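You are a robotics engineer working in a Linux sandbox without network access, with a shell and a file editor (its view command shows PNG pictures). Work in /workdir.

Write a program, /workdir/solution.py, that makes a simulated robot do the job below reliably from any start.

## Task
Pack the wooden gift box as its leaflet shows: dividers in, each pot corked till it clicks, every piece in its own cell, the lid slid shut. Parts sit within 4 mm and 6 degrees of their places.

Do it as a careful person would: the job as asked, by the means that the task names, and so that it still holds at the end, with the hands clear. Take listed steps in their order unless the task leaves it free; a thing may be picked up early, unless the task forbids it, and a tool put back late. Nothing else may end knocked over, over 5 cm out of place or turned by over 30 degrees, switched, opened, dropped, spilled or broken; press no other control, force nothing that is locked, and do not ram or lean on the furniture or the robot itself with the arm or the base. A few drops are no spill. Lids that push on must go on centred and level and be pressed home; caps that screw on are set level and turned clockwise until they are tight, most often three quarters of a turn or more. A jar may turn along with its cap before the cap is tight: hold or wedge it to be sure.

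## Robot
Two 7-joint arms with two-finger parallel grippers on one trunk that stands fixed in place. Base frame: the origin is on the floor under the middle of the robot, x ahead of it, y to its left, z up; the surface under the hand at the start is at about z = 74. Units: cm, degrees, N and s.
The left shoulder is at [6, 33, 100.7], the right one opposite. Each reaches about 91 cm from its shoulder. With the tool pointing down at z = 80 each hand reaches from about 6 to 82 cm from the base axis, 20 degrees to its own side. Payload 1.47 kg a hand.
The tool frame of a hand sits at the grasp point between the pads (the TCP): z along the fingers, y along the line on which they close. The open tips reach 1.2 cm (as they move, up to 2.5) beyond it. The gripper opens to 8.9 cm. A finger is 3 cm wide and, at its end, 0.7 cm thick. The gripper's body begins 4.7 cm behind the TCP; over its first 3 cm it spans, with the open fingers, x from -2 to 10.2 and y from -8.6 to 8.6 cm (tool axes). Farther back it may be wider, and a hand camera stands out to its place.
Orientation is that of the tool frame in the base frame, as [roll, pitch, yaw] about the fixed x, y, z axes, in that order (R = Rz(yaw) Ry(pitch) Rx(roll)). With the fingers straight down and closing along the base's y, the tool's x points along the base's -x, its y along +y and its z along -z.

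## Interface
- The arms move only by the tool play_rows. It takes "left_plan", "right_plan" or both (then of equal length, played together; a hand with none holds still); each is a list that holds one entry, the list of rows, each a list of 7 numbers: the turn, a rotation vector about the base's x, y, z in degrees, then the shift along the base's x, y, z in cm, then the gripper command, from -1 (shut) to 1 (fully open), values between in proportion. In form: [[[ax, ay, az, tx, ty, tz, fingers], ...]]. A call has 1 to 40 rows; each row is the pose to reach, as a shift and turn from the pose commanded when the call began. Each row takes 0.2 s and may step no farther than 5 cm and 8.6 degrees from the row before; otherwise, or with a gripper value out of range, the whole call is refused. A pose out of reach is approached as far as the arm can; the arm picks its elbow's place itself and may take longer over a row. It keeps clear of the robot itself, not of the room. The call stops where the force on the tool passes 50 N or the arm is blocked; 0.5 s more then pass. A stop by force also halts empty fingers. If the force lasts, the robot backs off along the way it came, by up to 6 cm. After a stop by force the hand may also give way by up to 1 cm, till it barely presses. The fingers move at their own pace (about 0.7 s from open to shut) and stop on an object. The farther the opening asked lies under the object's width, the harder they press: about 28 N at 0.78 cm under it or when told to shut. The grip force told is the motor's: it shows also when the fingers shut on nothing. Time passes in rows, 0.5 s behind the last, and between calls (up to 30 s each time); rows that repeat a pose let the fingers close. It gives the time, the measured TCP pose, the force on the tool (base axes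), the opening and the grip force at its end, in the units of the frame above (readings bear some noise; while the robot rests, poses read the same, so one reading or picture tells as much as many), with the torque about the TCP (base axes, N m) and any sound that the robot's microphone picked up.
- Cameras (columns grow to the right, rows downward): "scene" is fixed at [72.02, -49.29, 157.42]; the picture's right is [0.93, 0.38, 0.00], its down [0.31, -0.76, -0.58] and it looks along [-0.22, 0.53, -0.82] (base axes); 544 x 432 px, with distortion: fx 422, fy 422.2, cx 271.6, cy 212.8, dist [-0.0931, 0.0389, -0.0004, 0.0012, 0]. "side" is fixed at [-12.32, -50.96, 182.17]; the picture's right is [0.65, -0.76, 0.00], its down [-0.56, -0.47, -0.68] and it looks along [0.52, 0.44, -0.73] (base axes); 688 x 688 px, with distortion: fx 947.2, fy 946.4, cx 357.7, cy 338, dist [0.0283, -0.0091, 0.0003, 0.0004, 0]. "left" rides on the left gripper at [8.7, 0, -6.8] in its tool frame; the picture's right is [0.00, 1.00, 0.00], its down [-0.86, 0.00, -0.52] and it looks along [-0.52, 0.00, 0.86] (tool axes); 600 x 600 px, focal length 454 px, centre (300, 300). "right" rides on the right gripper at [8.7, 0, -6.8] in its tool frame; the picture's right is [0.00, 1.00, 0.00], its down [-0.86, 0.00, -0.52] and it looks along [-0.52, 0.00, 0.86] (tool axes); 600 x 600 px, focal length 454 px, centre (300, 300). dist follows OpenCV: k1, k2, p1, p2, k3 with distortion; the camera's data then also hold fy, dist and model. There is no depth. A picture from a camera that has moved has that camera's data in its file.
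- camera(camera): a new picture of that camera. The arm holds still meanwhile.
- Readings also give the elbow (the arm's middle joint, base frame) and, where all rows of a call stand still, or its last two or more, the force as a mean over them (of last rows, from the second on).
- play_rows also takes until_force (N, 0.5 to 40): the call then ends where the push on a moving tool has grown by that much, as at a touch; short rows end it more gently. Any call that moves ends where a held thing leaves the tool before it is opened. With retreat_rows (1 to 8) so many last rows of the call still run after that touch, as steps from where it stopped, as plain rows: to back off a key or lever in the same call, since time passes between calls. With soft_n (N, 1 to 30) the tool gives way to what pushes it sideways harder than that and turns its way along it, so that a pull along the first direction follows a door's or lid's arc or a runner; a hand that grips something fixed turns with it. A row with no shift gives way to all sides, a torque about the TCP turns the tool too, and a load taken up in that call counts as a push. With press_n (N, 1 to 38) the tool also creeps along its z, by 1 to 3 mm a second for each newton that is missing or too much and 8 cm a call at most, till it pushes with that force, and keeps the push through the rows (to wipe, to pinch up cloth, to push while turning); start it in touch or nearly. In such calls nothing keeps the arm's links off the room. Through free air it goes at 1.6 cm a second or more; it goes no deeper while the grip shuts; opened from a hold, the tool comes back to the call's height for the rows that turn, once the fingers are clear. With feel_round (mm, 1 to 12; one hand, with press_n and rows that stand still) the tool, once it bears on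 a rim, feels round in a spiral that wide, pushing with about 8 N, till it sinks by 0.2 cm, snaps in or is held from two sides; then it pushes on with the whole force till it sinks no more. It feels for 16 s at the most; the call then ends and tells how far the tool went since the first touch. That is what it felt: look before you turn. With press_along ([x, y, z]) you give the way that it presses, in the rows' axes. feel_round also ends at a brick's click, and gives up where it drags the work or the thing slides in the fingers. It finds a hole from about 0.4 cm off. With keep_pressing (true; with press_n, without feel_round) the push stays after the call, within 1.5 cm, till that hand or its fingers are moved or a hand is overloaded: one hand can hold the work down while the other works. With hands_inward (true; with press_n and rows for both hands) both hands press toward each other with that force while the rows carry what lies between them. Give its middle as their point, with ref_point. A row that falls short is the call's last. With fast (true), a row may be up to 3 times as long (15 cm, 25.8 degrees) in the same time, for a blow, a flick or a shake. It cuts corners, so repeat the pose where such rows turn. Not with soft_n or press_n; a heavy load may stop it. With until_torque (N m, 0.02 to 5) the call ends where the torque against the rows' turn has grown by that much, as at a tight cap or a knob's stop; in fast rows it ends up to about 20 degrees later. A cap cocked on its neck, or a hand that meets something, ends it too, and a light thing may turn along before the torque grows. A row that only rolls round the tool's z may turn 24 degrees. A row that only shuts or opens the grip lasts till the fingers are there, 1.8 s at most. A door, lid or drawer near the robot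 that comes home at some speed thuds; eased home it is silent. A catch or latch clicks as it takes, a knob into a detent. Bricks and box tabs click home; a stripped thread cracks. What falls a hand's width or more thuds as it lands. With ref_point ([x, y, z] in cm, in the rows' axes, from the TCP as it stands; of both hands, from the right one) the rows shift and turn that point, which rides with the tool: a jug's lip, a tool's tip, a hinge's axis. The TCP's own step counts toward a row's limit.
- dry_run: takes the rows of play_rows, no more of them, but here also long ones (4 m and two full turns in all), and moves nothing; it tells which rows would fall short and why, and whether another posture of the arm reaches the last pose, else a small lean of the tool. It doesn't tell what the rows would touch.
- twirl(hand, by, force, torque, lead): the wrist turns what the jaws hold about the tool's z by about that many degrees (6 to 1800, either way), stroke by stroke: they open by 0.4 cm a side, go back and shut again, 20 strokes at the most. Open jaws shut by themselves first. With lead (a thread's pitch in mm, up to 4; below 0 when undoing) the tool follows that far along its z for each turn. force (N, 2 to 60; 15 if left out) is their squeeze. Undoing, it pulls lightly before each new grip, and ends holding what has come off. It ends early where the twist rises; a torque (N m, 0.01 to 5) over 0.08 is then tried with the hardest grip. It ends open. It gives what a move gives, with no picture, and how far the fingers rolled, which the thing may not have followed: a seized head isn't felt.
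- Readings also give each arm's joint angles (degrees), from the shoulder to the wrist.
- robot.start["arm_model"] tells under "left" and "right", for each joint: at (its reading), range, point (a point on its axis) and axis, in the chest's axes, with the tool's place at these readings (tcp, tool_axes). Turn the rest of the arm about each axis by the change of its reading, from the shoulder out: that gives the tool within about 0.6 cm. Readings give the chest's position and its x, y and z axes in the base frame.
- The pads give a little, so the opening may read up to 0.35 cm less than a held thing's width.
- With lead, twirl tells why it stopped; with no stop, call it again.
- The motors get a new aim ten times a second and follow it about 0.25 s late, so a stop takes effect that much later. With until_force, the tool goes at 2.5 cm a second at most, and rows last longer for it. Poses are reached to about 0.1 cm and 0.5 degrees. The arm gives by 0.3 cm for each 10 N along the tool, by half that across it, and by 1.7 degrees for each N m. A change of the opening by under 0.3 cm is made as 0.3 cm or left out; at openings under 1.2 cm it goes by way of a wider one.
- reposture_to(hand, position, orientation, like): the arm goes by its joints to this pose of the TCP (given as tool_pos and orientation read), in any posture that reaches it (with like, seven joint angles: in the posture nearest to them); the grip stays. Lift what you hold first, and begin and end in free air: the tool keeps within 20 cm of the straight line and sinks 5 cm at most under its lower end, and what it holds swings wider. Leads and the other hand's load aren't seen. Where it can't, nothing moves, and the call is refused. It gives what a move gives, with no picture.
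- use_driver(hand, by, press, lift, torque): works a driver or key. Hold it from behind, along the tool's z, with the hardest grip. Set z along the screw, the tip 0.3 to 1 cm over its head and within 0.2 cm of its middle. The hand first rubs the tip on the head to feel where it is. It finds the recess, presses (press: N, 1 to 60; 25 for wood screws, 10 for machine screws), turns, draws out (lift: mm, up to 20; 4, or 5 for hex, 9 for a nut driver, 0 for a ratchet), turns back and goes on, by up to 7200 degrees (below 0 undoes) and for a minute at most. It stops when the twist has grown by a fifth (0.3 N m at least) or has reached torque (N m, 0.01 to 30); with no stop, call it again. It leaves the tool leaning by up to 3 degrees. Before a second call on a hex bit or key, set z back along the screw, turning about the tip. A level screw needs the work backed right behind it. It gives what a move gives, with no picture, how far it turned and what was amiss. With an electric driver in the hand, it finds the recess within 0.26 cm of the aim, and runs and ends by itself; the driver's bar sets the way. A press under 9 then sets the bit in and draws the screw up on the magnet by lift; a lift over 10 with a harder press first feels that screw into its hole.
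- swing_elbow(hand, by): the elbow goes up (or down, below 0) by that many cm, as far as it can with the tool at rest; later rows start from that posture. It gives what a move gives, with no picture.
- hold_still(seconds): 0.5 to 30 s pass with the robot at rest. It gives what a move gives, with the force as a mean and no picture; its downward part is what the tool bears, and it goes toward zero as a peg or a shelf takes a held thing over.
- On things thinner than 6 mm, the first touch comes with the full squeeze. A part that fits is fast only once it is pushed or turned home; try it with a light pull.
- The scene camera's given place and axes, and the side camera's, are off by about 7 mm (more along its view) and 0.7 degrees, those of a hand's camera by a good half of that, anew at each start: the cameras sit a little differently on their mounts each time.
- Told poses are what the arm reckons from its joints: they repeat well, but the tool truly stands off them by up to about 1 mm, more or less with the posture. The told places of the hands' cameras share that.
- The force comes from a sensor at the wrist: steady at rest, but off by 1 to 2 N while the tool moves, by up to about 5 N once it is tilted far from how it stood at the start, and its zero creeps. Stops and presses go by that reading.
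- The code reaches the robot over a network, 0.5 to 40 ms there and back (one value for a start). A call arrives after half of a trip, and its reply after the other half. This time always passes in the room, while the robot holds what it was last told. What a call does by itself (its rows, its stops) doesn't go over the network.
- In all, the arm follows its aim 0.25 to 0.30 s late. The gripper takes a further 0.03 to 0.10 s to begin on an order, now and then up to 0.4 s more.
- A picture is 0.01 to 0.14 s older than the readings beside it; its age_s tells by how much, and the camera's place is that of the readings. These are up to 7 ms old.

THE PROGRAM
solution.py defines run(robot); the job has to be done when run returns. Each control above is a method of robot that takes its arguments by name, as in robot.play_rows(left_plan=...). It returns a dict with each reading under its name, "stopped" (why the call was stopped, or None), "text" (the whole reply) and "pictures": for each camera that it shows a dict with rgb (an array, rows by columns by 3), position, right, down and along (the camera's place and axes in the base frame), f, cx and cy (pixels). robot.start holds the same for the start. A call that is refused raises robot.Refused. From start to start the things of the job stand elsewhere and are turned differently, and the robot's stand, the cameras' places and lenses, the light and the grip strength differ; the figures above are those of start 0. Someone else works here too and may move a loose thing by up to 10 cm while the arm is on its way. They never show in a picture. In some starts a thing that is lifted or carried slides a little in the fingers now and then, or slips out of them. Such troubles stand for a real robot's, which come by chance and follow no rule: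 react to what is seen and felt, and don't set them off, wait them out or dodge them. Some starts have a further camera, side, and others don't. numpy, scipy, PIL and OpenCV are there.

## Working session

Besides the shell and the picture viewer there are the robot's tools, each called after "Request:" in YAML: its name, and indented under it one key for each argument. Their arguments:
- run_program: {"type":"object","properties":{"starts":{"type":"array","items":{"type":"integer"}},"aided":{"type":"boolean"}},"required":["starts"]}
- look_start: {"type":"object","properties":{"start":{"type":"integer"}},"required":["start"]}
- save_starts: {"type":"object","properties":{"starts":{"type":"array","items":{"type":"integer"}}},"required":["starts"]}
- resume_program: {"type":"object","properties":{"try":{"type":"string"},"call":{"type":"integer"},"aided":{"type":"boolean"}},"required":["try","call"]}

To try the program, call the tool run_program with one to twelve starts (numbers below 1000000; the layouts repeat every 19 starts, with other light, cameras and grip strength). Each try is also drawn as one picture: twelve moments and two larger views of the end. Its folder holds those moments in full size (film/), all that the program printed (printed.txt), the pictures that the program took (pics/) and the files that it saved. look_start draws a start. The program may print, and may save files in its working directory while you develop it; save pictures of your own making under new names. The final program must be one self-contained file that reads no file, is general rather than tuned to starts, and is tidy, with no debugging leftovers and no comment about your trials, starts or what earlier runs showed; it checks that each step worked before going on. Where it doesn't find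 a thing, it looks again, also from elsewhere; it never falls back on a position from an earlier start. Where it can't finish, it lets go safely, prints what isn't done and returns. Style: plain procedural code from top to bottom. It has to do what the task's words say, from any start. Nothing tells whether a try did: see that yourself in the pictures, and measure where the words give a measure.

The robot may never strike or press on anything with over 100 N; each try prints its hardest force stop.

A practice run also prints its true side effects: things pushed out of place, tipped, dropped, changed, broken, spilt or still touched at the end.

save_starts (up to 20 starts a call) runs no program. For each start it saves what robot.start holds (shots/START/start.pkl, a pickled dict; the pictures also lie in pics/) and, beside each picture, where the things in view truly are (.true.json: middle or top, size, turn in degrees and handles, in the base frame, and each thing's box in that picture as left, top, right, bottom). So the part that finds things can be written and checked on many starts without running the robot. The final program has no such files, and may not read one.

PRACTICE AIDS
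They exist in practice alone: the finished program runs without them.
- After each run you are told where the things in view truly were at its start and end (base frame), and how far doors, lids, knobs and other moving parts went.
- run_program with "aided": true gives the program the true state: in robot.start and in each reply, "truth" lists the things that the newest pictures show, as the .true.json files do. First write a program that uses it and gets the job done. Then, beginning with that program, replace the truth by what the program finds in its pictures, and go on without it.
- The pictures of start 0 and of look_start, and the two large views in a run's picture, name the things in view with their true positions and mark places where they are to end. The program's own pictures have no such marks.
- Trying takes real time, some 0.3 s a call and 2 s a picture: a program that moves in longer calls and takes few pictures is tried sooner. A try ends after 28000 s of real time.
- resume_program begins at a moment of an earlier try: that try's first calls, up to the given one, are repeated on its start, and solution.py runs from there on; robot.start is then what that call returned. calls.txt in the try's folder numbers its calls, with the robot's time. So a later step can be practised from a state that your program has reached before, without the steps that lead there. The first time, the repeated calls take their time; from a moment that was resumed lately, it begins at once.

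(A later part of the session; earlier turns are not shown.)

Request:
run_program:
  starts: [300,301,302,303,304,305,306,307,308,309,310,311]
  aided: true

```text
start 300: the program did not end by itself; ended at 61 s after 51 calls; force stops 0; side effects: none; picture: runs/022_start300/film.png
truly, at the start (base frame, cm): gift box middle [63.4, 2.1, 77.7], turned -98.0 degrees; long divider middle [61.5, 24.1, 76.1], turned 0.0 degrees; short divider middle [61.5, 20.5, 76.1], turned 0.0 degrees; short divider middle [61.5, 16.9, 76.1], turned 0.0 degrees; red pot middle [43.6, 8.4, 76.2], turned 60.0 degrees; green pot middle [40.3, 16.2, 76.2], turned -154.0 degrees; purple pot middle [47.4, 17.4, 76.2], turned 97.0 degrees; yellow pot middle [51.8, 9.8, 76.2], turned -75.0 degrees; brass burner middle [45.8, -28.9, 76.8], turned 21.0 degrees; match holder middle [44.3, -13.4, 76.8], turned -60.0 degrees; sliding lid middle [66.2, -25.9, 75.0], turned 40.0 degrees; cork middle [40.7, -1.3, 75.0], turned 94.0 degrees; cork middle [39.5, -23.2, 75.0], turned 19.0 degrees; cork middle [51.6, 1.8, 75.0], turned 154.0 degrees; cork middle [49.5, -6.0, 75.0], turned 141.0 degrees; pin tamper middle [62.5, -41.0, 77.5], turned 0.0 degrees
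truly, at the end (base frame, cm): gift box middle [63.4, 2.1, 77.7], turned -98.0 degrees; long divider middle [61.5, 24.1, 76.1], turned 0.0 degrees; short divider middle [61.5, 20.5, 76.1], turned 0.0 degrees; short divider middle [61.5, 16.9, 76.1], turned 0.0 degrees; red pot middle [43.6, 8.4, 76.2], turned 60.0 degrees; green pot middle [40.3, 16.2, 76.2], turned -154.0 degrees; purple pot middle [47.4, 17.4, 76.2], turned 97.0 degrees; yellow pot middle [51.8, 9.8, 76.2], turned -75.0 degrees; brass burner middle [45.8, -28.9, 76.8], turned 21.0 degrees; match holder middle [44.3, -13.4, 76.8], turned -60.0 degrees; sliding lid middle [66.2, -25.9, 75.0], turned 40.0 degrees; cork middle [40.7, -1.3, 75.0], turned 94.0 degrees; cork middle [39.5, -23.2, 75.0], turned 19.0 degrees; cork middle [51.6, 1.8, 75.0], turned 154.0 degrees; cork middle [49.5, -6.0, 75.0], turned 141.0 degrees; gift box leaflet middle [84.7, 9.9, 87.3], turned -92.0 degrees
truly, parts that move: mailer right front ear turns from 90 (shut) to 0 (open) degrees: -0 at the start, -0 to -0 on the way, -0 at the end

start 301: the program ran to its end; ended at 759 s after 413 calls; force stops 0; side effects: none; picture: runs/022_start301/film.png
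truly, at the start (base frame, cm): gift box middle [65.0, 4.4, 77.7], turned -127.0 degrees; long divider middle [66.5, 24.1, 76.1], turned 0.0 degrees; short divider middle [66.5, 20.5, 76.1], turned 0.0 degrees; short divider middle [66.5, 16.9, 76.1], turned 0.0 degrees; red pot middle [49.7, 14.1, 76.2], turned -107.0 degrees; green pot middle [53.3, 26.4, 76.2], turned -62.0 degrees; purple pot middle [43.3, 29.6, 76.2], turned -130.0 degrees; yellow pot middle [50.1, 0.1, 76.2], turned 47.0 degrees; brass burner middle [52.4, -11.3, 76.8], turned -80.0 degrees; match holder middle [52.0, -22.7, 76.8], turned -11.0 degrees; sliding lid middle [70.6, -26.6, 75.0], turned 149.0 degrees; cork middle [51.2, -34.6, 75.0], turned 19.0 degrees; cork middle [41.6, -8.4, 75.0], turned -170.0 degrees; cork middle [49.3, 7.1, 75.0], turned -141.0 degrees; cork middle [45.0, -15.2, 75.0], turned -160.0 degrees; sandal packet middle [53.5, 35.5, 75.1], turned -87.0 degrees
truly, at the end (base frame, cm): gift box middle [60.6, 0.5, 77.7], turned -127.0 degrees; long divider middle [60.6, 0.5, 76.3], turned -127.0 degrees; short divider middle [62.2, 2.6, 76.3], turned -37.0 degrees; short divider middle [59.0, -1.6, 76.3], turned -37.0 degrees; red pot middle [65.9, 3.0, 76.8], turned -53.0 degrees; green pot middle [59.6, -5.4, 76.8], turned -21.0 degrees; purple pot middle [55.4, -2.2, 76.8], turned -90.0 degrees; yellow pot middle [61.9, 6.2, 76.8], turned 67.0 degrees; brass burner middle [58.6, 2.0, 77.4], turned 4.0 degrees; match holder middle [62.8, -1.1, 77.4], turned 11.0 degrees; sliding lid middle [60.5, 0.3, 81.6], turned -127.0 degrees; cork middle [55.4, -2.2, 79.4], turned 9.0 degrees; cork middle [59.6, -5.4, 79.4], turned -168.0 degrees; cork middle [65.9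, 3.0, 79.4], turned 73.0 degrees; cork middle [61.9, 6.2, 79.4], turned 172.0 degrees; mould half middle [47.3, -45.0, 76.3], turned -90.0 degrees
truly, parts that move: mailer right front ear turns from 90 (shut) to 0 (open) degrees: -0 at the start, -0 to -0 on the way, -0 at the end
The box is packed and shut.
VERDICT ok worst 0.26

start 302: the program ran to its end; ended at 733 s after 371 calls; force stops 0; side effects: none; picture: runs/022_start302/film.png
truly, at the start (base frame, cm): gift box middle [55.5, 13.3, 77.7], turned 82.0 degrees; long divider middle [56.5, 34.1, 76.1], turned 0.0 degrees; short divider middle [56.5, 30.5, 76.1], turned 0.0 degrees; short divider middle [56.5, 26.9, 76.1], turned 0.0 degrees; red pot middle [44.1, 33.5, 76.2], turned -107.0 degrees; green pot middle [67.2, 24.8, 76.2], turned -88.0 degrees; purple pot middle [34.5, 28.5, 76.2], turned -92.0 degrees; yellow pot middle [42.4, 17.3, 76.2], turned 0.0 degrees; brass burner middle [42.9, -24.4, 76.8], turned -163.0 degrees; match holder middle [35.0, -6.1, 76.8], turned 113.0 degrees; sliding lid middle [57.9, -10.1, 75.0], turned -121.0 degrees; cork middle [39.2, 4.7, 75.0], turned 80.0 degrees; cork middle [43.1, -15.5, 75.0], turned 63.0 degrees; cork middle [33.2, 8.4, 75.0], turned 20.0 degrees; cork middle [44.7, -0.5, 75.0], turned -51.0 degrees; sandal packet middle [43.5, 45.5, 75.1], turned -87.0 degrees
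truly, at the end (base frame, cm): gift box middle [55.5, 13.0, 77.7], turned 82.0 degrees; long divider middle [55.4, 13.0, 76.3], turned 82.0 degrees; short divider middle [55.1, 10.3, 76.3], turned -8.0 degrees; short divider middle [55.8, 15.6, 76.3], turned -8.0 degrees; red pot middle [52.2, 8.2, 76.8], turned -47.0 degrees; green pot middle [53.6, 18.6, 76.8], turned -99.0 degrees; purple pot middle [58.9, 17.8, 76.8], turned -22.0 degrees; yellow pot middle [57.4, 7.4, 76.8], turned 82.0 degrees; brass burner middle [58.2, 12.6, 77.4], turned -51.0 degrees; match holder middle [52.9, 13.4, 77.4], turned -125.0 degrees; sliding lid middle [55.4, 13.2, 81.6], turned 82.0 degrees; cork middle [57.4, 7.4, 79.4], turned -172.0 degrees; cork middle [58.9, 17.8, 79.4], turned -177.0 degrees; cork middle [52.2, 8.2, 79.4], turned 19.0 degrees; cork middle [53.6, 18.6, 79.4], turned 57.0 degrees; filling plate middle [37.0, -57.0, 74.5], turned -90.0 degrees
The box is packed and shut.
VERDICT ok worst 0.14

start 303: the program ran to its end; ended at 751 s after 422 calls; force stops 0; side effects: none; picture: runs/022_start303/film.png
truly, at the start (base frame, cm): gift box middle [61.4, 17.5, 77.7], turned 2.0 degrees; long divider middle [61.5, 34.1, 76.1], turned 0.0 degrees; short divider middle [61.5, 30.5, 76.1], turned 0.0 degrees; short divider middle [61.5, 26.9, 76.1], turned 0.0 degrees; red pot middle [54.9, 5.5, 76.2], turned 51.0 degrees; green pot middle [48.3, 32.1, 76.2], turned 50.0 degrees; purple pot middle [44.4, 21.8, 76.2], turned -165.0 degrees; yellow pot middle [47.2, 11.1, 76.2], turned 55.0 degrees; brass burner middle [49.3, -5.7, 76.8], turned 7.0 degrees; match holder middle [71.0, 3.8, 76.8], turned -78.0 degrees; sliding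 lid middle [62.7, -15.8, 75.0], turned 10.0 degrees; cork middle [47.3, -22.6, 75.0], turned 24.0 degrees; cork middle [62.2, 4.0, 75.0], turned -111.0 degrees; cork middle [41.1, -20.8, 75.0], turned -56.0 degrees; cork middle [43.1, -4.0, 75.0], turned -35.0 degrees; sandal packet middle [48.5, 45.5, 75.1], turned -87.0 degrees
truly, at the end (base frame, cm): gift box middle [60.1, 12.0, 77.7], turned 62.0 degrees; long divider middle [60.1, 12.0, 76.3], turned 62.0 degrees; short divider middle [58.8, 9.7, 76.3], turned 152.0 degrees; short divider middle [61.3, 14.3, 76.3], turned 152.0 degrees; green pot middle [60.2, 18.0, 76.8], turned 100.0 degrees; purple pot middle [64.9, 15.4, 76.8], turned -104.0 degrees; brass burner middle [62.4, 10.7, 77.4], turned 99.0 degrees; match holder middle [57.8, 13.2, 77.4], turned -16.0 degrees; sliding lid middle [60.1, 12.2, 81.6], turned 62.0 degrees; cork middle [64.9, 15.4, 79.4], turned 132.0 degrees; cork middle [60.0, 6.1, 79.4], turned -36.0 degrees; cork middle [60.2, 18.0, 79.4], turned -35.0 degrees; filling plate middle [42.0, -57.0, 74.5], turned -90.0 degrees; mailer right front ear middle [41.2, 60.5, 74.1], turned to -0.0 degrees (shut 90.0, open 0.0); mould half middle [42.3, -35.0, 76.3], turned -90.0 degrees; sandal packet middle [48.5, 45.5, 75.1], turned -87.0 degrees
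truly, parts that move: mailer right front ear turns from 90 (shut) to 0 (open) degrees: -0 at the start, -0 to -0 on the way, -0 at the end; mailer right inner wall turns from 90 (shut) to 0 (open) degrees: 0 at the start, 0 to 0 on the way, 0 at the end
The box is packed and shut.
VERDICT ok worst 0.11

start 304: the program ran to its end; ended at 861 s after 481 calls; force stops 0; side effects: none; picture: runs/022_start304/film.png
truly, at the start (base frame, cm): gift box middle [65.6, 8.0, 77.7], turned -81.0 degrees; long divider middle [61.5, 34.1, 76.1], turned 0.0 degrees; short divider middle [61.5, 30.5, 76.1], turned 0.0 degrees; short divider middle [61.5, 26.9, 76.1], turned 0.0 degrees; red pot middle [41.0, 29.0, 76.2], turned -111.0 degrees; green pot middle [40.1, 39.1, 76.2], turned 76.0 degrees; purple pot middle [48.8, 5.8, 76.2], turned -20.0 degrees; yellow pot middle [71.2, 23.2, 76.2], turned -39.0 degrees; brass burner middle [47.3, 19.6, 76.8], turned 104.0 degrees; match holder middle [49.2, -9.2, 76.8], turned -80.0 degrees; sliding lid middle [64.7, -15.7, 75.0], turned -63.0 degrees; cork middle [36.3, 10.9, 75.0], turned 9.0 degrees; cork middle [52.6, -3.3, 75.0], turned -170.0 degrees; cork middle [47.7, -15.2, 75.0], turned 53.0 degrees; cork middle [37.2, -3.3, 75.0], turned 59.0 degrees; sandal packet middle [48.5, 45.5, 75.1], turned -87.0 degrees
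truly, at the end (base frame, cm): gift box middle [62.1, 8.4, 77.7], turned -81.0 degrees; long divider middle [62.1, 8.4, 76.3], turned -81.0 degrees; short divider middle [61.7, 11.0, 76.3], turned 9.0 degrees; short divider middle [62.6, 5.8, 76.3], turned 9.0 degrees; red pot middle [64.0, 14.0, 76.8], turned 160.0 degrees; green pot middle [65.6, 3.5, 76.8], turned 143.0 degrees; purple pot middle [60.4, 2.8, 76.8], turned -102.0 degrees; yellow pot middle [58.7, 13.2, 76.8], turned -27.0 degrees; brass burner middle [59.5, 8.0, 77.4], turned 23.0 degrees; match holder middle [64.8, 8.8, 77.4], turned 110.0 degrees; sliding lid middle [62.1, 8.2, 81.6], turned -81.0 degrees; cork middle [64.0, 14.0, 79.4], turned -150.0 degrees; cork middle [58.7, 13.2, 79.4], turned -109.0 degrees; cork middle [60.4, 2.8, 79.4], turned 1.0 degrees; cork middle [65.6, 3.5, 79.4], turned 75.0 degrees; filling plate middle [42.0, -57.0, 74.5], turned -90.0 degrees
truly, parts that move: mailer right front ear turns from 90 (shut) to 0 (open) degrees: -0 at the start, -0 to -0 on the way, -0 at the end
Looking again: the match holder slipped out of the fingers.
The box is packed and shut.
VERDICT ok worst 0.12

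start 305: the program ran to its end; ended at 789 s after 439 calls; force stops 0; side effects: none; picture: runs/022_start305/film.png
truly, at the start (base frame, cm): gift box middle [61.1, 7.9, 77.7], turned 29.0 degrees; long divider middle [56.5, 29.1, 76.1], turned 0.0 degrees; short divider middle [56.5, 25.5, 76.1], turned 0.0 degrees; short divider middle [56.5, 21.9, 76.1], turned 0.0 degrees; red pot middle [40.6, 5.8, 76.2], turned -132.0 degrees; green pot middle [42.5, 26.6, 76.2], turned 169.0 degrees; purple pot middle [43.5, 16.2, 76.2], turned -122.0 degrees; yellow pot middle [45.0, -2.9, 76.2], turned -174.0 degrees; brass burner middle [50.1, -29.3, 76.8], turned -87.0 degrees; match holder middle [41.5, -11.9, 76.8], turned -5.0 degrees; sliding lid middle [56.5, -15.3, 75.0], turned -90.0 degrees; cork middle [68.3, -5.6, 75.0], turned 169.0 degrees; cork middle [33.7, 2.3, 75.0], turned 146.0 degrees; cork middle [44.7, -20.5, 75.0], turned 86.0 degrees; cork middle [34.3, -19.3, 75.0], turned -36.0 degrees; sandal packet middle [43.5, 40.5, 75.1], turned -87.0 degrees
truly, at the end (base frame, cm): gift box middle [60.0, 8.0, 77.7], turned 65.0 degrees; long divider middle [60.0, 8.0, 76.3], turned 65.0 degrees; short divider middle [58.9, 5.7, 76.3], turned -25.0 degrees; short divider middle [61.0, 10.4, 76.3], turned -25.0 degrees; red pot middle [55.4, 4.3, 76.8], turned -127.0 degrees; green pot middle [59.9, 14.0, 76.8], turned -136.0 degrees; purple pot middle [64.6, 11.7, 76.8], turned -56.0 degrees; yellow pot middle [60.1, 2.1, 76.8], turned -77.0 degrees; brass burner middle [62.5, 6.8, 77.4], turned -41.0 degrees; match holder middle [57.6, 9.1, 77.4], turned 11.0 degrees; sliding lid middle [60.1, 8.3, 81.6], turned 65.0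 degrees; cork middle [64.6, 11.7, 79.4], turned -6.0 degrees; cork middle [55.4, 4.3, 79.4], turned 61.0 degrees; cork middle [60.1, 2.1, 79.4], turned -178.0 degrees; cork middle [59.9, 14.0, 79.4], turned -51.0 degrees; mould half middle [37.3, -40.0, 76.3], turned -90.0 degrees
truly, parts that move: mailer right front ear turns from 90 (shut) to 0 (open) degrees: -0 at the start, -0 to -0 on the way, -0 at the end
Looking again: the match holder is not where it was.
The box is packed and shut.
VERDICT ok worst 0.13

start 306: the program ran to its end; ended at 790 s after 448 calls; force stops 0; side effects: none; picture: runs/022_start306/film.png
truly, at the start (base frame, cm): gift box middle [62.4, 15.6, 77.7], turned 101.0 degrees; long divider middle [56.5, 34.1, 76.1], turned 0.0 degrees; short divider middle [56.5, 30.5, 76.1], turned 0.0 degrees; short divider middle [56.5, 26.9, 76.1], turned 0.0 degrees; red pot middle [37.6, -15.0, 76.2], turned -11.0 degrees; green pot middle [39.7, 2.6, 76.2], turned 88.0 degrees; purple pot middle [39.6, 32.9, 76.2], turned -41.0 degrees; yellow pot middle [39.3, 11.5, 76.2], turned 13.0 degrees; brass burner middle [45.0, -8.2, 76.8], turned -61.0 degrees; match holder middle [48.4, 7.9, 76.8], turned -59.0 degrees; sliding lid middle [59.5, -13.4, 75.0], turned -104.0 degrees; cork middle [45.9, -21.2, 75.0], turned -180.0 degrees; cork middle [45.2, 23.4, 75.0], turned 119.0 degrees; cork middle [51.5, 0.5, 75.0], turned -107.0 degrees; cork middle [37.4, -25.7, 75.0], turned 30.0 degrees; sandal packet middle [43.5, 45.5, 75.1], turned -87.0 degrees
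truly, at the end (base frame, cm): gift box middle [60.2, 11.8, 77.7], turned 100.0 degrees; filling plate middle [37.0, -57.0, 74.5], turned -90.0 degrees; sandal packet middle [43.5, 45.5, 75.1], turned -87.0 degrees; mailer right front ear middle [36.2, 60.5, 74.1], turned to -0.0 degrees (shut 90.0, open 0.0); mould half middle [37.3, -35.0, 76.3], turned -90.0 degrees; wing nut middle [45.0, -50.0, 75.1], turned -70.0 degrees; mailer right inner wall middle [43.5, 54.8, 74.1], turned to 0.0 degrees (shut 90.0, open 0.0); mailer right wall top middle [43.5, 57.4, 74.1], turned to -0.0 degrees (shut 90.0, open 0.0); wing nut middle [45.0, -58.5, 75.1], turned -70.0 degrees; mailer right outer wall middle [43.5, 60.0, 74.1], turned to -0.0 degrees (shut 90.0, open 0.0); mould half middle [43.8, -35.0, 76.3], turned -90.0 degrees; mailer front wall middle [36.1, 71.0, 74.1], turned to 0.0 degrees (shut 90.0, open 0.0); rose packet middle [54.0, 46.0, 75.1], turned -90.0 degrees; mailer right back ear middle [50.9, 60.5, 74.1], turned to 0.0 degrees (shut 90.0, open 0.0); mailer middle [43.5, 71.0, 74.1], turned -90.0 degrees; end clamp middle [52.0, -66.0, 75.7], turned -90.0 degrees
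truly, parts that move: mailer right front ear turns from 90 (shut) to 0 (open) degrees: -0 at the start, -0 to -0 on the way, -0 at the end; mailer right inner wall turns from 90 (shut) to 0 (open) degrees: 0 at the start, 0 to 0 on the way, 0 at the end; mailer right wall top turns from 90 (shut) to 0 (open) degrees: -0 at the start, -0 to -0 on the way, -0 at the end; mailer right outer wall turns from 90 (shut) to 0 (open) degrees: -0 at the start, -0 to -0 on the way, -0 at the end; mailer front wall turns from 90 (shut) to 0 (open) degrees: 0 at the start, 0 to 0 on the way, 0 at the end; mailer right back ear turns from 90 (shut) to 0 (open) degrees: 0 at the start, 0 to 0 on the way, 0 at the end
Looking again: the match holder is not where it was.
The box is packed and shut.
VERDICT ok worst 0.22

start 307: the program ran to its end; ended at 962 s after 519 calls; force stops 0; side effects: none; picture: runs/022_start307/film.png
truly, at the start (base frame, cm): gift box middle [70.1, 2.8, 77.7], turned -90.0 degrees; long divider middle [66.5, 24.1, 76.1], turned 0.0 degrees; short divider middle [66.5, 20.5, 76.1], turned 0.0 degrees; short divider middle [66.5, 16.9, 76.1], turned 0.0 degrees; red pot middle [45.9, 7.3, 76.2], turned -47.0 degrees; green pot middle [48.1, 24.2, 76.2], turned -93.0 degrees; purple pot middle [53.6, 13.2, 76.2], turned 1.0 degrees; yellow pot middle [52.9, -22.7, 76.2], turned 176.0 degrees; brass burner middle [45.6, 15.8, 76.8], turned -33.0 degrees; match holder middle [45.2, -27.2, 76.8], turned -111.0 degrees; sliding lid middle [72.7, -25.0, 75.0], turned 82.0 degrees; cork middle [58.1, -5.6, 75.0], turned -116.0 degrees; cork middle [56.7, -28.6, 75.0], turned -167.0 degrees; cork middle [69.8, -10.9, 75.0],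 turned -4.0 degrees; cork middle [58.2, 7.5, 75.0], turned 145.0 degrees; mould half middle [47.3, -45.0, 76.3], turned -90.0 degrees
truly, at the end (base frame, cm): gift box middle [62.4, 2.3, 77.7], turned -102.0 degrees; long divider middle [62.4, 2.3, 76.3], turned -102.0 degrees; short divider middle [62.9, 5.0, 76.3], turned -12.0 degrees; red pot middle [66.1, 6.7, 76.8], turned -38.0 degrees; green pot middle [64.0, -3.4, 76.8], turned -12.0 degrees; yellow pot middle [61.0, 8.0, 76.8], turned -138.0 degrees; brass burner middle [59.9, 2.8, 77.4], turned 25.0 degrees; match holder middle [65.0, 1.8, 77.4], turned -54.0 degrees; sliding lid middle [62.3, 2.1, 81.6], turned -102.0 degrees; cork middle [64.0, -3.4, 79.4], turned -6.0 degrees; cork middle [61.0, 8.0, 79.4], turned -110.0 degrees; cork middle [58.7, -2.3, 79.4], turned 43.0 degrees; cork middle [66.1, 6.7, 79.4], turned -38.0 degrees; mould half middle [47.3, -45.0, 76.3], turned -90.0 degrees; mailer right front ear middle [46.2, 50.5, 74.1], turned to -0.0 degrees (shut 90.0, open 0.0); mailer front wall middle [46.0, 61.0, 74.1], turned to 0.0 degrees (shut 90.0, open 0.0)
truly, parts that move: mailer right front ear turns from 90 (shut) to 0 (open) degrees: -0 at the start, -0 to -0 on the way, -0 at the end; mailer right outer wall turns from 90 (shut) to 0 (open) degrees: -0 at the start, -0 to -0 on the way, -0 at the end; mailer right back ear turns from 90 (shut) to 0 (open) degrees: 0 at the start, 0 to 0 on the way, 0 at the end; mailer front wall turns from 90 (shut) to 0 (open) degrees: 0 at the start, 0 to 0 on the way, 0 at the end
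Looking again: the first short divider slipped out of the fingers.
The box is packed and shut.
VERDICT ok worst 0.23

start 308: the program ran to its end; ended at 760 s after 408 calls; force stops 0; side effects: none; picture: runs/022_start308/film.png
truly, at the start (base frame, cm): gift box middle [63.5, -7.5, 77.7], turned 90.0 degrees; long divider middle [61.5, 14.1, 76.1], turned 0.0 degrees; short divider middle [61.5, 10.5, 76.1], turned 0.0 degrees; short divider middle [61.5, 6.9, 76.1], turned 0.0 degrees; red pot middle [44.4, -11.8, 76.2], turned -19.0 degrees; green pot middle [45.0, 15.8, 76.2], turned 137.0 degrees; purple pot middle [40.3, 5.8, 76.2], turned -17.0 degrees; yellow pot middle [41.0, -22.7, 76.2], turned 175.0 degrees; brass burner middle [51.0, -21.0, 76.8], turned 97.0 degrees; match holder middle [52.6, -30.2, 76.8], turned -51.0 degrees; sliding lid middle [69.3, -29.0, 75.0], turned -87.0 degrees; cork middle [56.1, -45.0, 75.0], turned -64.0 degrees; cork middle [39.9, -31.1, 75.0], turned 60.0 degrees; cork middle [51.5, -37.6, 75.0], turned -171.0 degrees; cork middle [54.0, -13.1, 75.0], turned -101.0 degrees; sandal packet middle [48.5, 25.5, 75.1], turned -87.0 degrees
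truly, at the end (base frame, cm): gift box middle [58.2, -6.5, 77.7], turned 90.0 degrees; long divider middle [58.2, -6.5, 76.3], turned 90.0 degrees; short divider middle [58.2, -9.2, 76.3], turned 180.0 degrees; short divider middle [58.2, -3.9, 76.3], turned 0.0 degrees; red pot middle [55.5, -11.7, 76.8], turned 33.0 degrees; green pot middle [55.4, -1.3, 76.8], turned 146.0 degrees; purple pot middle [60.8, -1.1, 76.8], turned 13.0 degrees; yellow pot middle [60.7, -11.9, 76.8], turned -126.0 degrees; brass burner middle [60.8, -6.5, 77.4], turned 156.0 degrees; match holder middle [55.7, -6.5, 77.4], turned 23.0 degrees; sliding lid middle [58.1, -6.2, 81.6], turned 90.0 degrees; cork middle [60.8, -1.1, 79.4], turned 27.0 degrees; cork middle [55.4, -1.3, 79.4], turned 118.0 degrees; cork middle [60.7, -11.9, 79.4], turned -91.0 degrees; cork middle [55.5, -11.7, 79.4], turned -50.0 degrees; mould half middle [42.3, -55.0, 76.3], turned -90.0 degrees
The box is packed and shut.
VERDICT ok worst 0.18

start 309: the program ran to its end; ended at 823 s after 428 calls; force stops 0; side effects: none; picture: runs/022_start309/film.png
truly, at the start (base frame, cm): gift box middle [69.8, -9.9, 77.7], turned -61.0 degrees; long divider middle [66.5, 14.1, 76.1], turned 0.0 degrees; short divider middle [66.5, 10.5, 76.1], turned 0.0 degrees; short divider middle [66.5, 6.9, 76.1], turned 0.0 degrees; red pot middle [52.6, 11.4, 76.2], turned 140.0 degrees; green pot middle [44.3, 14.8, 76.2], turned 57.0 degrees; purple pot middle [49.7, 3.3, 76.2], turned 52.0 degrees; yellow pot middle [54.7, -6.5, 76.2], turned -60.0 degrees; brass burner middle [49.2, -23.4, 76.8], turned -117.0 degrees; match holder middle [52.3, -14.8, 76.8], turned -44.0 degrees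; sliding lid middle [62.8, -30.7, 75.0], turned 92.0 degrees; cork middle [48.9, -44.9, 75.0], turned 18.0 degrees; cork middle [45.9, -11.0, 75.0], turned 111.0 degrees; cork middle [42.9, -1.3, 75.0], turned 147.0 degrees; cork middle [49.1, -31.7, 75.0], turned -166.0 degrees; sandal packet middle [53.5, 25.5, 75.1], turned -87.0 degrees
truly, at the end (base frame, cm): gift box middle [57.7, -3.8, 77.7], turned -62.0 degrees; long divider middle [57.7, -3.8, 76.3], turned -63.0 degrees; short divider middle [56.5, -1.4, 76.3], turned 28.0 degrees; short divider middle [58.9, -6.1, 76.3], turned 28.0 degrees; red pot middle [57.7, 2.2, 76.8], turned -163.0 degrees; green pot middle [62.6, -7.1, 76.8], turned 36.0 degrees; purple pot middle [57.8, -9.7, 76.8], turned 160.0 degrees; yellow pot middle [53.0, -0.3, 76.8], turned -23.0 degrees; brass burner middle [55.5, -4.9, 77.4], turned -32.0 degrees; match holder middle [60.2, -2.5, 77.4], turned -47.0 degrees; sliding lid middle [57.8, -4.0, 81.6], turned -62.0 degrees; cork middle [57.8, -9.7, 79.4], turned 136.0 degrees; cork middle [62.6, -7.1, 79.4], turned 180.0 degrees; cork middle [57.7, 2.2, 79.4], turned -66.0 degrees; cork middle [53.0, -0.3, 79.4], turned -12.0 degrees; mould half middle [47.3, -55.0, 76.3], turned -90.0 degrees
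truly, parts that move: mailer front wall turns from 90 (shut) to 0 (open) degrees: 0 at the start, 0 to 0 on the way, 0 at the end
The box is packed and shut.
VERDICT ok worst 0.20

start 310: the program ran to its end; ended at 971 s after 565 calls; force stops 0; side effects: none; picture: runs/022_start310/film.png
truly, at the start (base frame, cm): gift box middle [54.2, 0.3, 77.7], turned -104.0 degrees; long divider middle [51.5, 19.1, 76.1], turned 0.0 degrees; short divider middle [51.5, 15.5, 76.1], turned 0.0 degrees; short divider middle [51.5, 11.9, 76.1], turned 0.0 degrees; red pot middle [41.9, 8.1, 76.2], turned -92.0 degrees; green pot middle [30.4, 33.5, 76.2], turned -177.0 degrees; purple pot middle [40.5, -6.4, 76.2], turned 170.0 degrees; yellow pot middle [33.4, -4.2, 76.2], turned -65.0 degrees; brass burner middle [41.0, -19.3, 76.8], turned 30.0 degrees; match holder middle [31.1, 8.5, 76.8], turned 27.0 degrees; sliding lid middle [53.1, -29.3, 75.0], turned 180.0 degrees; cork middle [38.9, -28.1, 75.0], turned 88.0 degrees; cork middle [32.5, -28.4, 75.0], turned -61.0 degrees; cork middle [33.8, -22.4, 75.0], turned -129.0 degrees; cork middle [56.3, -19.1, 75.0], turned -39.0 degrees; sandal packet middle [38.5, 30.5, 75.1], turned -87.0 degrees
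truly, at the end (base frame, cm): gift box middle [54.4, -1.6, 77.7], turned -105.0 degrees; long divider middle [54.4, -1.6, 76.3], turned -105.0 degrees; short divider middle [55.1, 0.9, 76.3], turned -15.0 degrees; short divider middle [53.8, -4.2, 76.3], turned -15.0 degrees; red pot middle [58.3, 2.9, 76.8], turned -79.0 degrees; green pot middle [55.8, -7.4, 76.8], turned 145.0 degrees; purple pot middle [50.5, -6.1, 76.8], turned -174.0 degrees; yellow pot middle [53.2, 4.2, 76.8], turned -47.0 degrees; brass burner middle [52.0, -1.0, 77.4], turned 65.0 degrees; match holder middle [57.1, -2.3, 77.4], turned 22.0 degrees; sliding lid middle [54.3, -1.8, 81.6], turned -105.0 degrees; cork middle [55.8, -7.4, 79.4], turned 47.0 degrees; cork middle [53.2, 4.2, 79.4], turned 47.0 degrees; cork middle [58.3, 2.9, 79.4], turned -76.0 degrees; cork middle [50.5, -6.1, 79.4], turned 13.0 degrees; mould half middle [32.3, -50.0, 76.3], turned -90.0 degrees
truly, parts that move: mailer right front ear turns from 90 (shut) to 0 (open) degrees: -0 at the start, -0 to -0 on the way, -0 at the end
Looking again: the cork 1 is not where it was.
The box is packed and shut.
VERDICT ok worst 0.21

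start 311: the program ran to its end; ended at 778 s after 416 calls; force stops 0; side effects: none; picture: runs/022_start311/film.png
truly, at the start (base frame, cm): gift box middle [63.1, -9.3, 77.7], turned -53.0 degrees; long divider middle [61.5, 19.1, 76.1], turned 0.0 degrees; short divider middle [61.5, 15.5, 76.1], turned 0.0 degrees; short divider middle [61.5, 11.9, 76.1], turned 0.0 degrees; red pot middle [47.7, -0.9, 76.2], turned -59.0 degrees; green pot middle [41.9, 11.1, 76.2], turned -77.0 degrees; purple pot middle [36.9, -11.9, 76.2], turned 1.0 degrees; yellow pot middle [46.4, -10.6, 76.2], turned 37.0 degrees; brass burner middle [41.0, -35.8, 76.8], turned 82.0 degrees; match holder middle [49.4, -34.3, 76.8], turned -7.0 degrees; sliding lid middle [65.0, -32.3, 75.0], turned 52.0 degrees; cork middle [49.0, 14.9, 75.0], turned -175.0 degrees; cork middle [56.8, 6.2, 75.0], turned 47.0 degrees; cork middle [44.7, -18.6, 75.0], turned -113.0 degrees; cork middle [39.0, -24.2, 75.0], turned 6.0 degrees; sandal packet middle [48.5, 30.5, 75.1], turned -87.0 degrees
truly, at the end (base frame, cm): gift box middle [58.1, -5.9, 77.7], turned -89.0 degrees; sliding lid middle [58.1, -6.1, 81.6], turned -89.0 degrees; mould half middle [42.3, -50.0, 76.3], turned -90.0 degrees; mailer right front ear middle [41.2, 45.5, 74.1], turned to -0.0 degrees (shut 90.0, open 0.0); mailer front wall middle [41.0, 56.0, 74.1], turned to 0.0 degrees (shut 90.0, open 0.0); mould half middle [48.8, -50.0, 76.3], turned -90.0 degrees; mailer right outer wall middle [48.5, 45.0, 74.1], turned to -0.0 degrees (shut 90.0, open 0.0); mailer middle [48.5, 56.0, 74.1], turned -90.0 degrees; mailer left front ear middle [41.2, 66.5, 74.1], turned to -0.0 degrees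 (shut 90.0, open 0.0); mailer right wall top middle [48.5, 42.4, 74.1], turned to -0.0 degrees (shut 90.0, open 0.0); mailer right inner wall middle [48.5, 39.8, 74.1], turned to 0.0 degrees (shut 90.0, open 0.0); wing nut middle [50.0, -65.0, 75.1], turned -70.0 degrees; filling plate middle [42.0, -72.0, 74.5], turned -90.0 degrees; mailer left outer wall middle [48.5, 67.0, 74.1], turned to -0.0 degrees (shut 90.0, open 0.0); sandal packet middle [48.5, 30.5, 75.1], turned -87.0 degrees; mailer right back ear middle [55.8, 45.5, 74.1], turned to 0.0 degrees (shut 90.0, open 0.0)
truly, parts that move: mailer right front ear turns from 90 (shut) to 0 (open) degrees: -0 at the start, -0 to -0 on the way, -0 at the end; mailer front wall turns from 90 (shut) to 0 (open) degrees: 0 at the start, 0 to 0 on the way, 0 at the end; mailer right outer wall turns from 90 (shut) to 0 (open) degrees: -0 at the start, -0 to -0 on the way, -0 at the end; mailer left front ear turns from 90 (shut) to 0 (open) degrees: -0 at the start, -0 to -0 on the way, -0 at the end; mailer right wall top turns from 90 (shut) to 0 (open) degrees: -0 at the start, -0 to -0 on the way, -0 at the end; mailer right inner wall turns from 90 (shut) to 0 (open) degrees: 0 at the start, 0 to 0 on the way, 0 at the end; mailer left outer wall turns from 90 (shut) to 0 (open) degrees: -0 at the start, -0 to -0 on the way, -0 at the end; mailer right back ear turns from 90 (shut) to 0 (open) degrees: 0 at the start, 0 to 0 on the way, 0 at the end
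Looking again: the cork 2 is not where it was.
The box is packed and shut.
VERDICT ok worst 0.16
```

```bash
cd /workdir; ls -la --time-style=full-iso runs/022_start300 | head -40; cat runs/022_start300/printed.txt; tail -12 runs/022_start300/log.txt | cut -c1-220; tail -3 runs/022_start300/calls.txt; ls -ld --time-style=full-iso runs/022_*; free -m; grep 'END cpu' runs/022*/log.txt
```

```text
total 9684
drwxr-xr-x   4 agent agent    4096 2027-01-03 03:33:52.574198243 +0000 .
drwxr-xr-x 113 agent agent    4096 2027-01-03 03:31:16.222192528 +0000 ..
-rw-r--r--   1 agent agent    1013 1970-01-01 00:00:00.000000000 +0000 calls.txt
drwxr-xr-x   2 agent agent    4096 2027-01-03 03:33:51.914198218 +0000 film
-rw-r--r--   1 agent agent 1412881 1970-01-01 00:00:00.000000000 +0000 film.png
-rw-r--r--   1 agent agent    6375 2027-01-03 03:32:25.190195049 +0000 log.txt
drwxr-xr-x   2 agent agent    4096 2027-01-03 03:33:47.550198059 +0000 pics
-rw-r--r--   1 agent agent       0 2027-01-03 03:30:52.028533957 +0000 printed.txt
-rw-r--r--   1 agent agent  101664 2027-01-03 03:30:51.745452044 +0000 solution.py
-rw-r--r--   1 agent agent  528079 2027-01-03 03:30:55.516504909 +0000 v001.pkl
-rw-r--r--   1 agent agent  555940 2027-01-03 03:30:57.113848894 +0000 v002.pkl
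-rw-r--r--   1 agent agent  552978 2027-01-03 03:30:58.791673784 +0000 v003.pkl
-rw-r--r--   1 agent agent  529958 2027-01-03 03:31:00.201049310 +0000 v004.pkl
-rw-r--r--   1 agent agent  478590 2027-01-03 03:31:04.397242710 +0000 v005.pkl
-rw-r--r--   1 agent agent  478135 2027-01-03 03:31:06.388835281 +0000 v006.pkl
-rw-r--r--   1 agent agent  499366 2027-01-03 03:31:08.124982518 +0000 v007.pkl
-rw-r--r--   1 agent agent  485294 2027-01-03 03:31:10.295772168 +0000 v008.pkl
-rw-r--r--   1 agent agent  533117 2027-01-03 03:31:15.830771638 +0000 v009.pkl
-rw-r--r--   1 agent agent  498652 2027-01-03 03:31:17.634192580 +0000 v010.pkl
-rw-r--r--   1 agent agent  506810 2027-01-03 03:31:19.810192659 +0000 v011.pkl
-rw-r--r--   1 agent agent  511232 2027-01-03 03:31:21.869179288 +0000 v012.pkl
-rw-r--r--   1 agent agent  545106 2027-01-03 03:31:27.491298213 +0000 v013.pkl
-rw-r--r--   1 agent agent  562820 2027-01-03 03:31:29.697998372 +0000 v014.pkl
-rw-r--r--   1 agent agent  527003 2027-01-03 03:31:31.491406325 +0000 v015.pkl
-rw-r--r--   1 agent agent  552211 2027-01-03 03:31:33.832072665 +0000 v016.pkl
  61.1     calibrate . [63.57 2.24 74.00 y82.7 t0.0] -> ([0.04 -0.04 -0.17 y0.5 t0.2] [63.52 2.49 74.00 y82.3 t0.0] 0.67)
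  61.1     find box (63.5 2.1 -98) 0.94 (63.5 2.1 82) 0.74
  61.1     find rack (61.5 20.5 0) 0.76 (61.5 20.5 -180) 0.61
  61.1     find lid (66.2 -25.9 40) 0.90 (65.0 -26.9 -140) 0.76
  61.1     find red pot (43.6 8.4 0) 0.90 (57.7 35.8 0) 0.30
  61.1     find green pot (40.4 16.2 0) 0.72
  61.1     find burner (45.8 -28.8 0) 0.67 (51.8 9.7 0) 0.35
  61.1     find match holder (44.3 -13.4 0) 0.85 (26.5 -36.6 0) 0.10
  61.1     find yellow pot (51.8 9.8 0) 0.81 (45.7 -28.8 0) 0.51
  61.1     find purple pot (47.5 17.4 0) 0.81
  61.1     find cork (49.5 -6.0 0) 0.90 (40.7 -1.3 0) 0.89 (51.7 1.8 0) 0.88 (39.5 -23.2 0) 0.88 (70.9 -20.3 0) 0.40 (93.7 4.6 0) 0.16
  61.1     THINGS box:63,2,0.0,t0 stand:62,21,0.0,t0 long divider:62,24,0.4,t0 first short divider:62,21,0.4,t0 second short divider:62,17,0.4,t0 lid:66,-26,0.0,t0 red pot:44,8,0.0,t0 green pot:40,16,0.0,t0 burner:46,-29
49 60.4 s reposture_to
50 61.1 s play_rows
51 61.1 s camera
drwxr-xr-x 4 agent agent 4096 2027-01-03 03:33:52.574198243 +0000 runs/022_start300
drwxr-xr-x 4 agent agent 4096 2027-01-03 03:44:09.534220792 +0000 runs/022_start301
drwxr-xr-x 4 agent agent 4096 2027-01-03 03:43:47.230219977 +0000 runs/022_start302
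drwxr-xr-x 4 agent agent 4096 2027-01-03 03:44:02.911005207 +0000 runs/022_start303
drwxr-xr-x 4 agent agent 4096 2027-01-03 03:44:37.214221804 +0000 runs/022_start304
drwxr-xr-x 4 agent agent 4096 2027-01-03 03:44:16.362221042 +0000 runs/022_start305
drwxr-xr-x 4 agent agent 4096 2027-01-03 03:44:00.366220457 +0000 runs/022_start306
drwxr-xr-x 4 agent agent 4096 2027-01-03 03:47:04.778227197 +0000 runs/022_start307
drwxr-xr-x 4 agent agent 4096 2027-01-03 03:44:15.866221023 +0000 runs/022_start308
drwxr-xr-x 4 agent agent 4096 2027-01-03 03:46:44.250226447 +0000 runs/022_start309
drwxr-xr-x 4 agent agent 4096 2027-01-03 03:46:32.922226033 +0000 runs/022_start310
drwxr-xr-x 4 agent agent 4096 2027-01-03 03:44:10.018220810 +0000 runs/022_start311
               total        used        free      shared  buff/cache   available
Mem:            3984         306        3743          13         117        3678
Swap:              0           0           0
runs/022_start301/log.txt: 759.0 END cpu 35.1944875
runs/022_start302/log.txt: 731.8 END cpu 26.160048593
runs/022_start303/log.txt: 750.6 END cpu 26.343004125
runs/022_start304/log.txt: 860.7 END cpu 42.111235669
runs/022_start305/log.txt: 789.1 END cpu 34.031457218999996
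runs/022_start306/log.txt: 789.7 END cpu 33.607236242
runs/022_start307/log.txt: 961.5 END cpu 120.109672786
runs/022_start308/log.txt: 759.7 END cpu 33.722703917
runs/022_start309/log.txt: 822.1 END cpu 91.096098029
runs/022_start310/log.txt: 970.5 END cpu 61.289546302000005
runs/022_start311/log.txt: 777.4 END cpu 37.303875222
```

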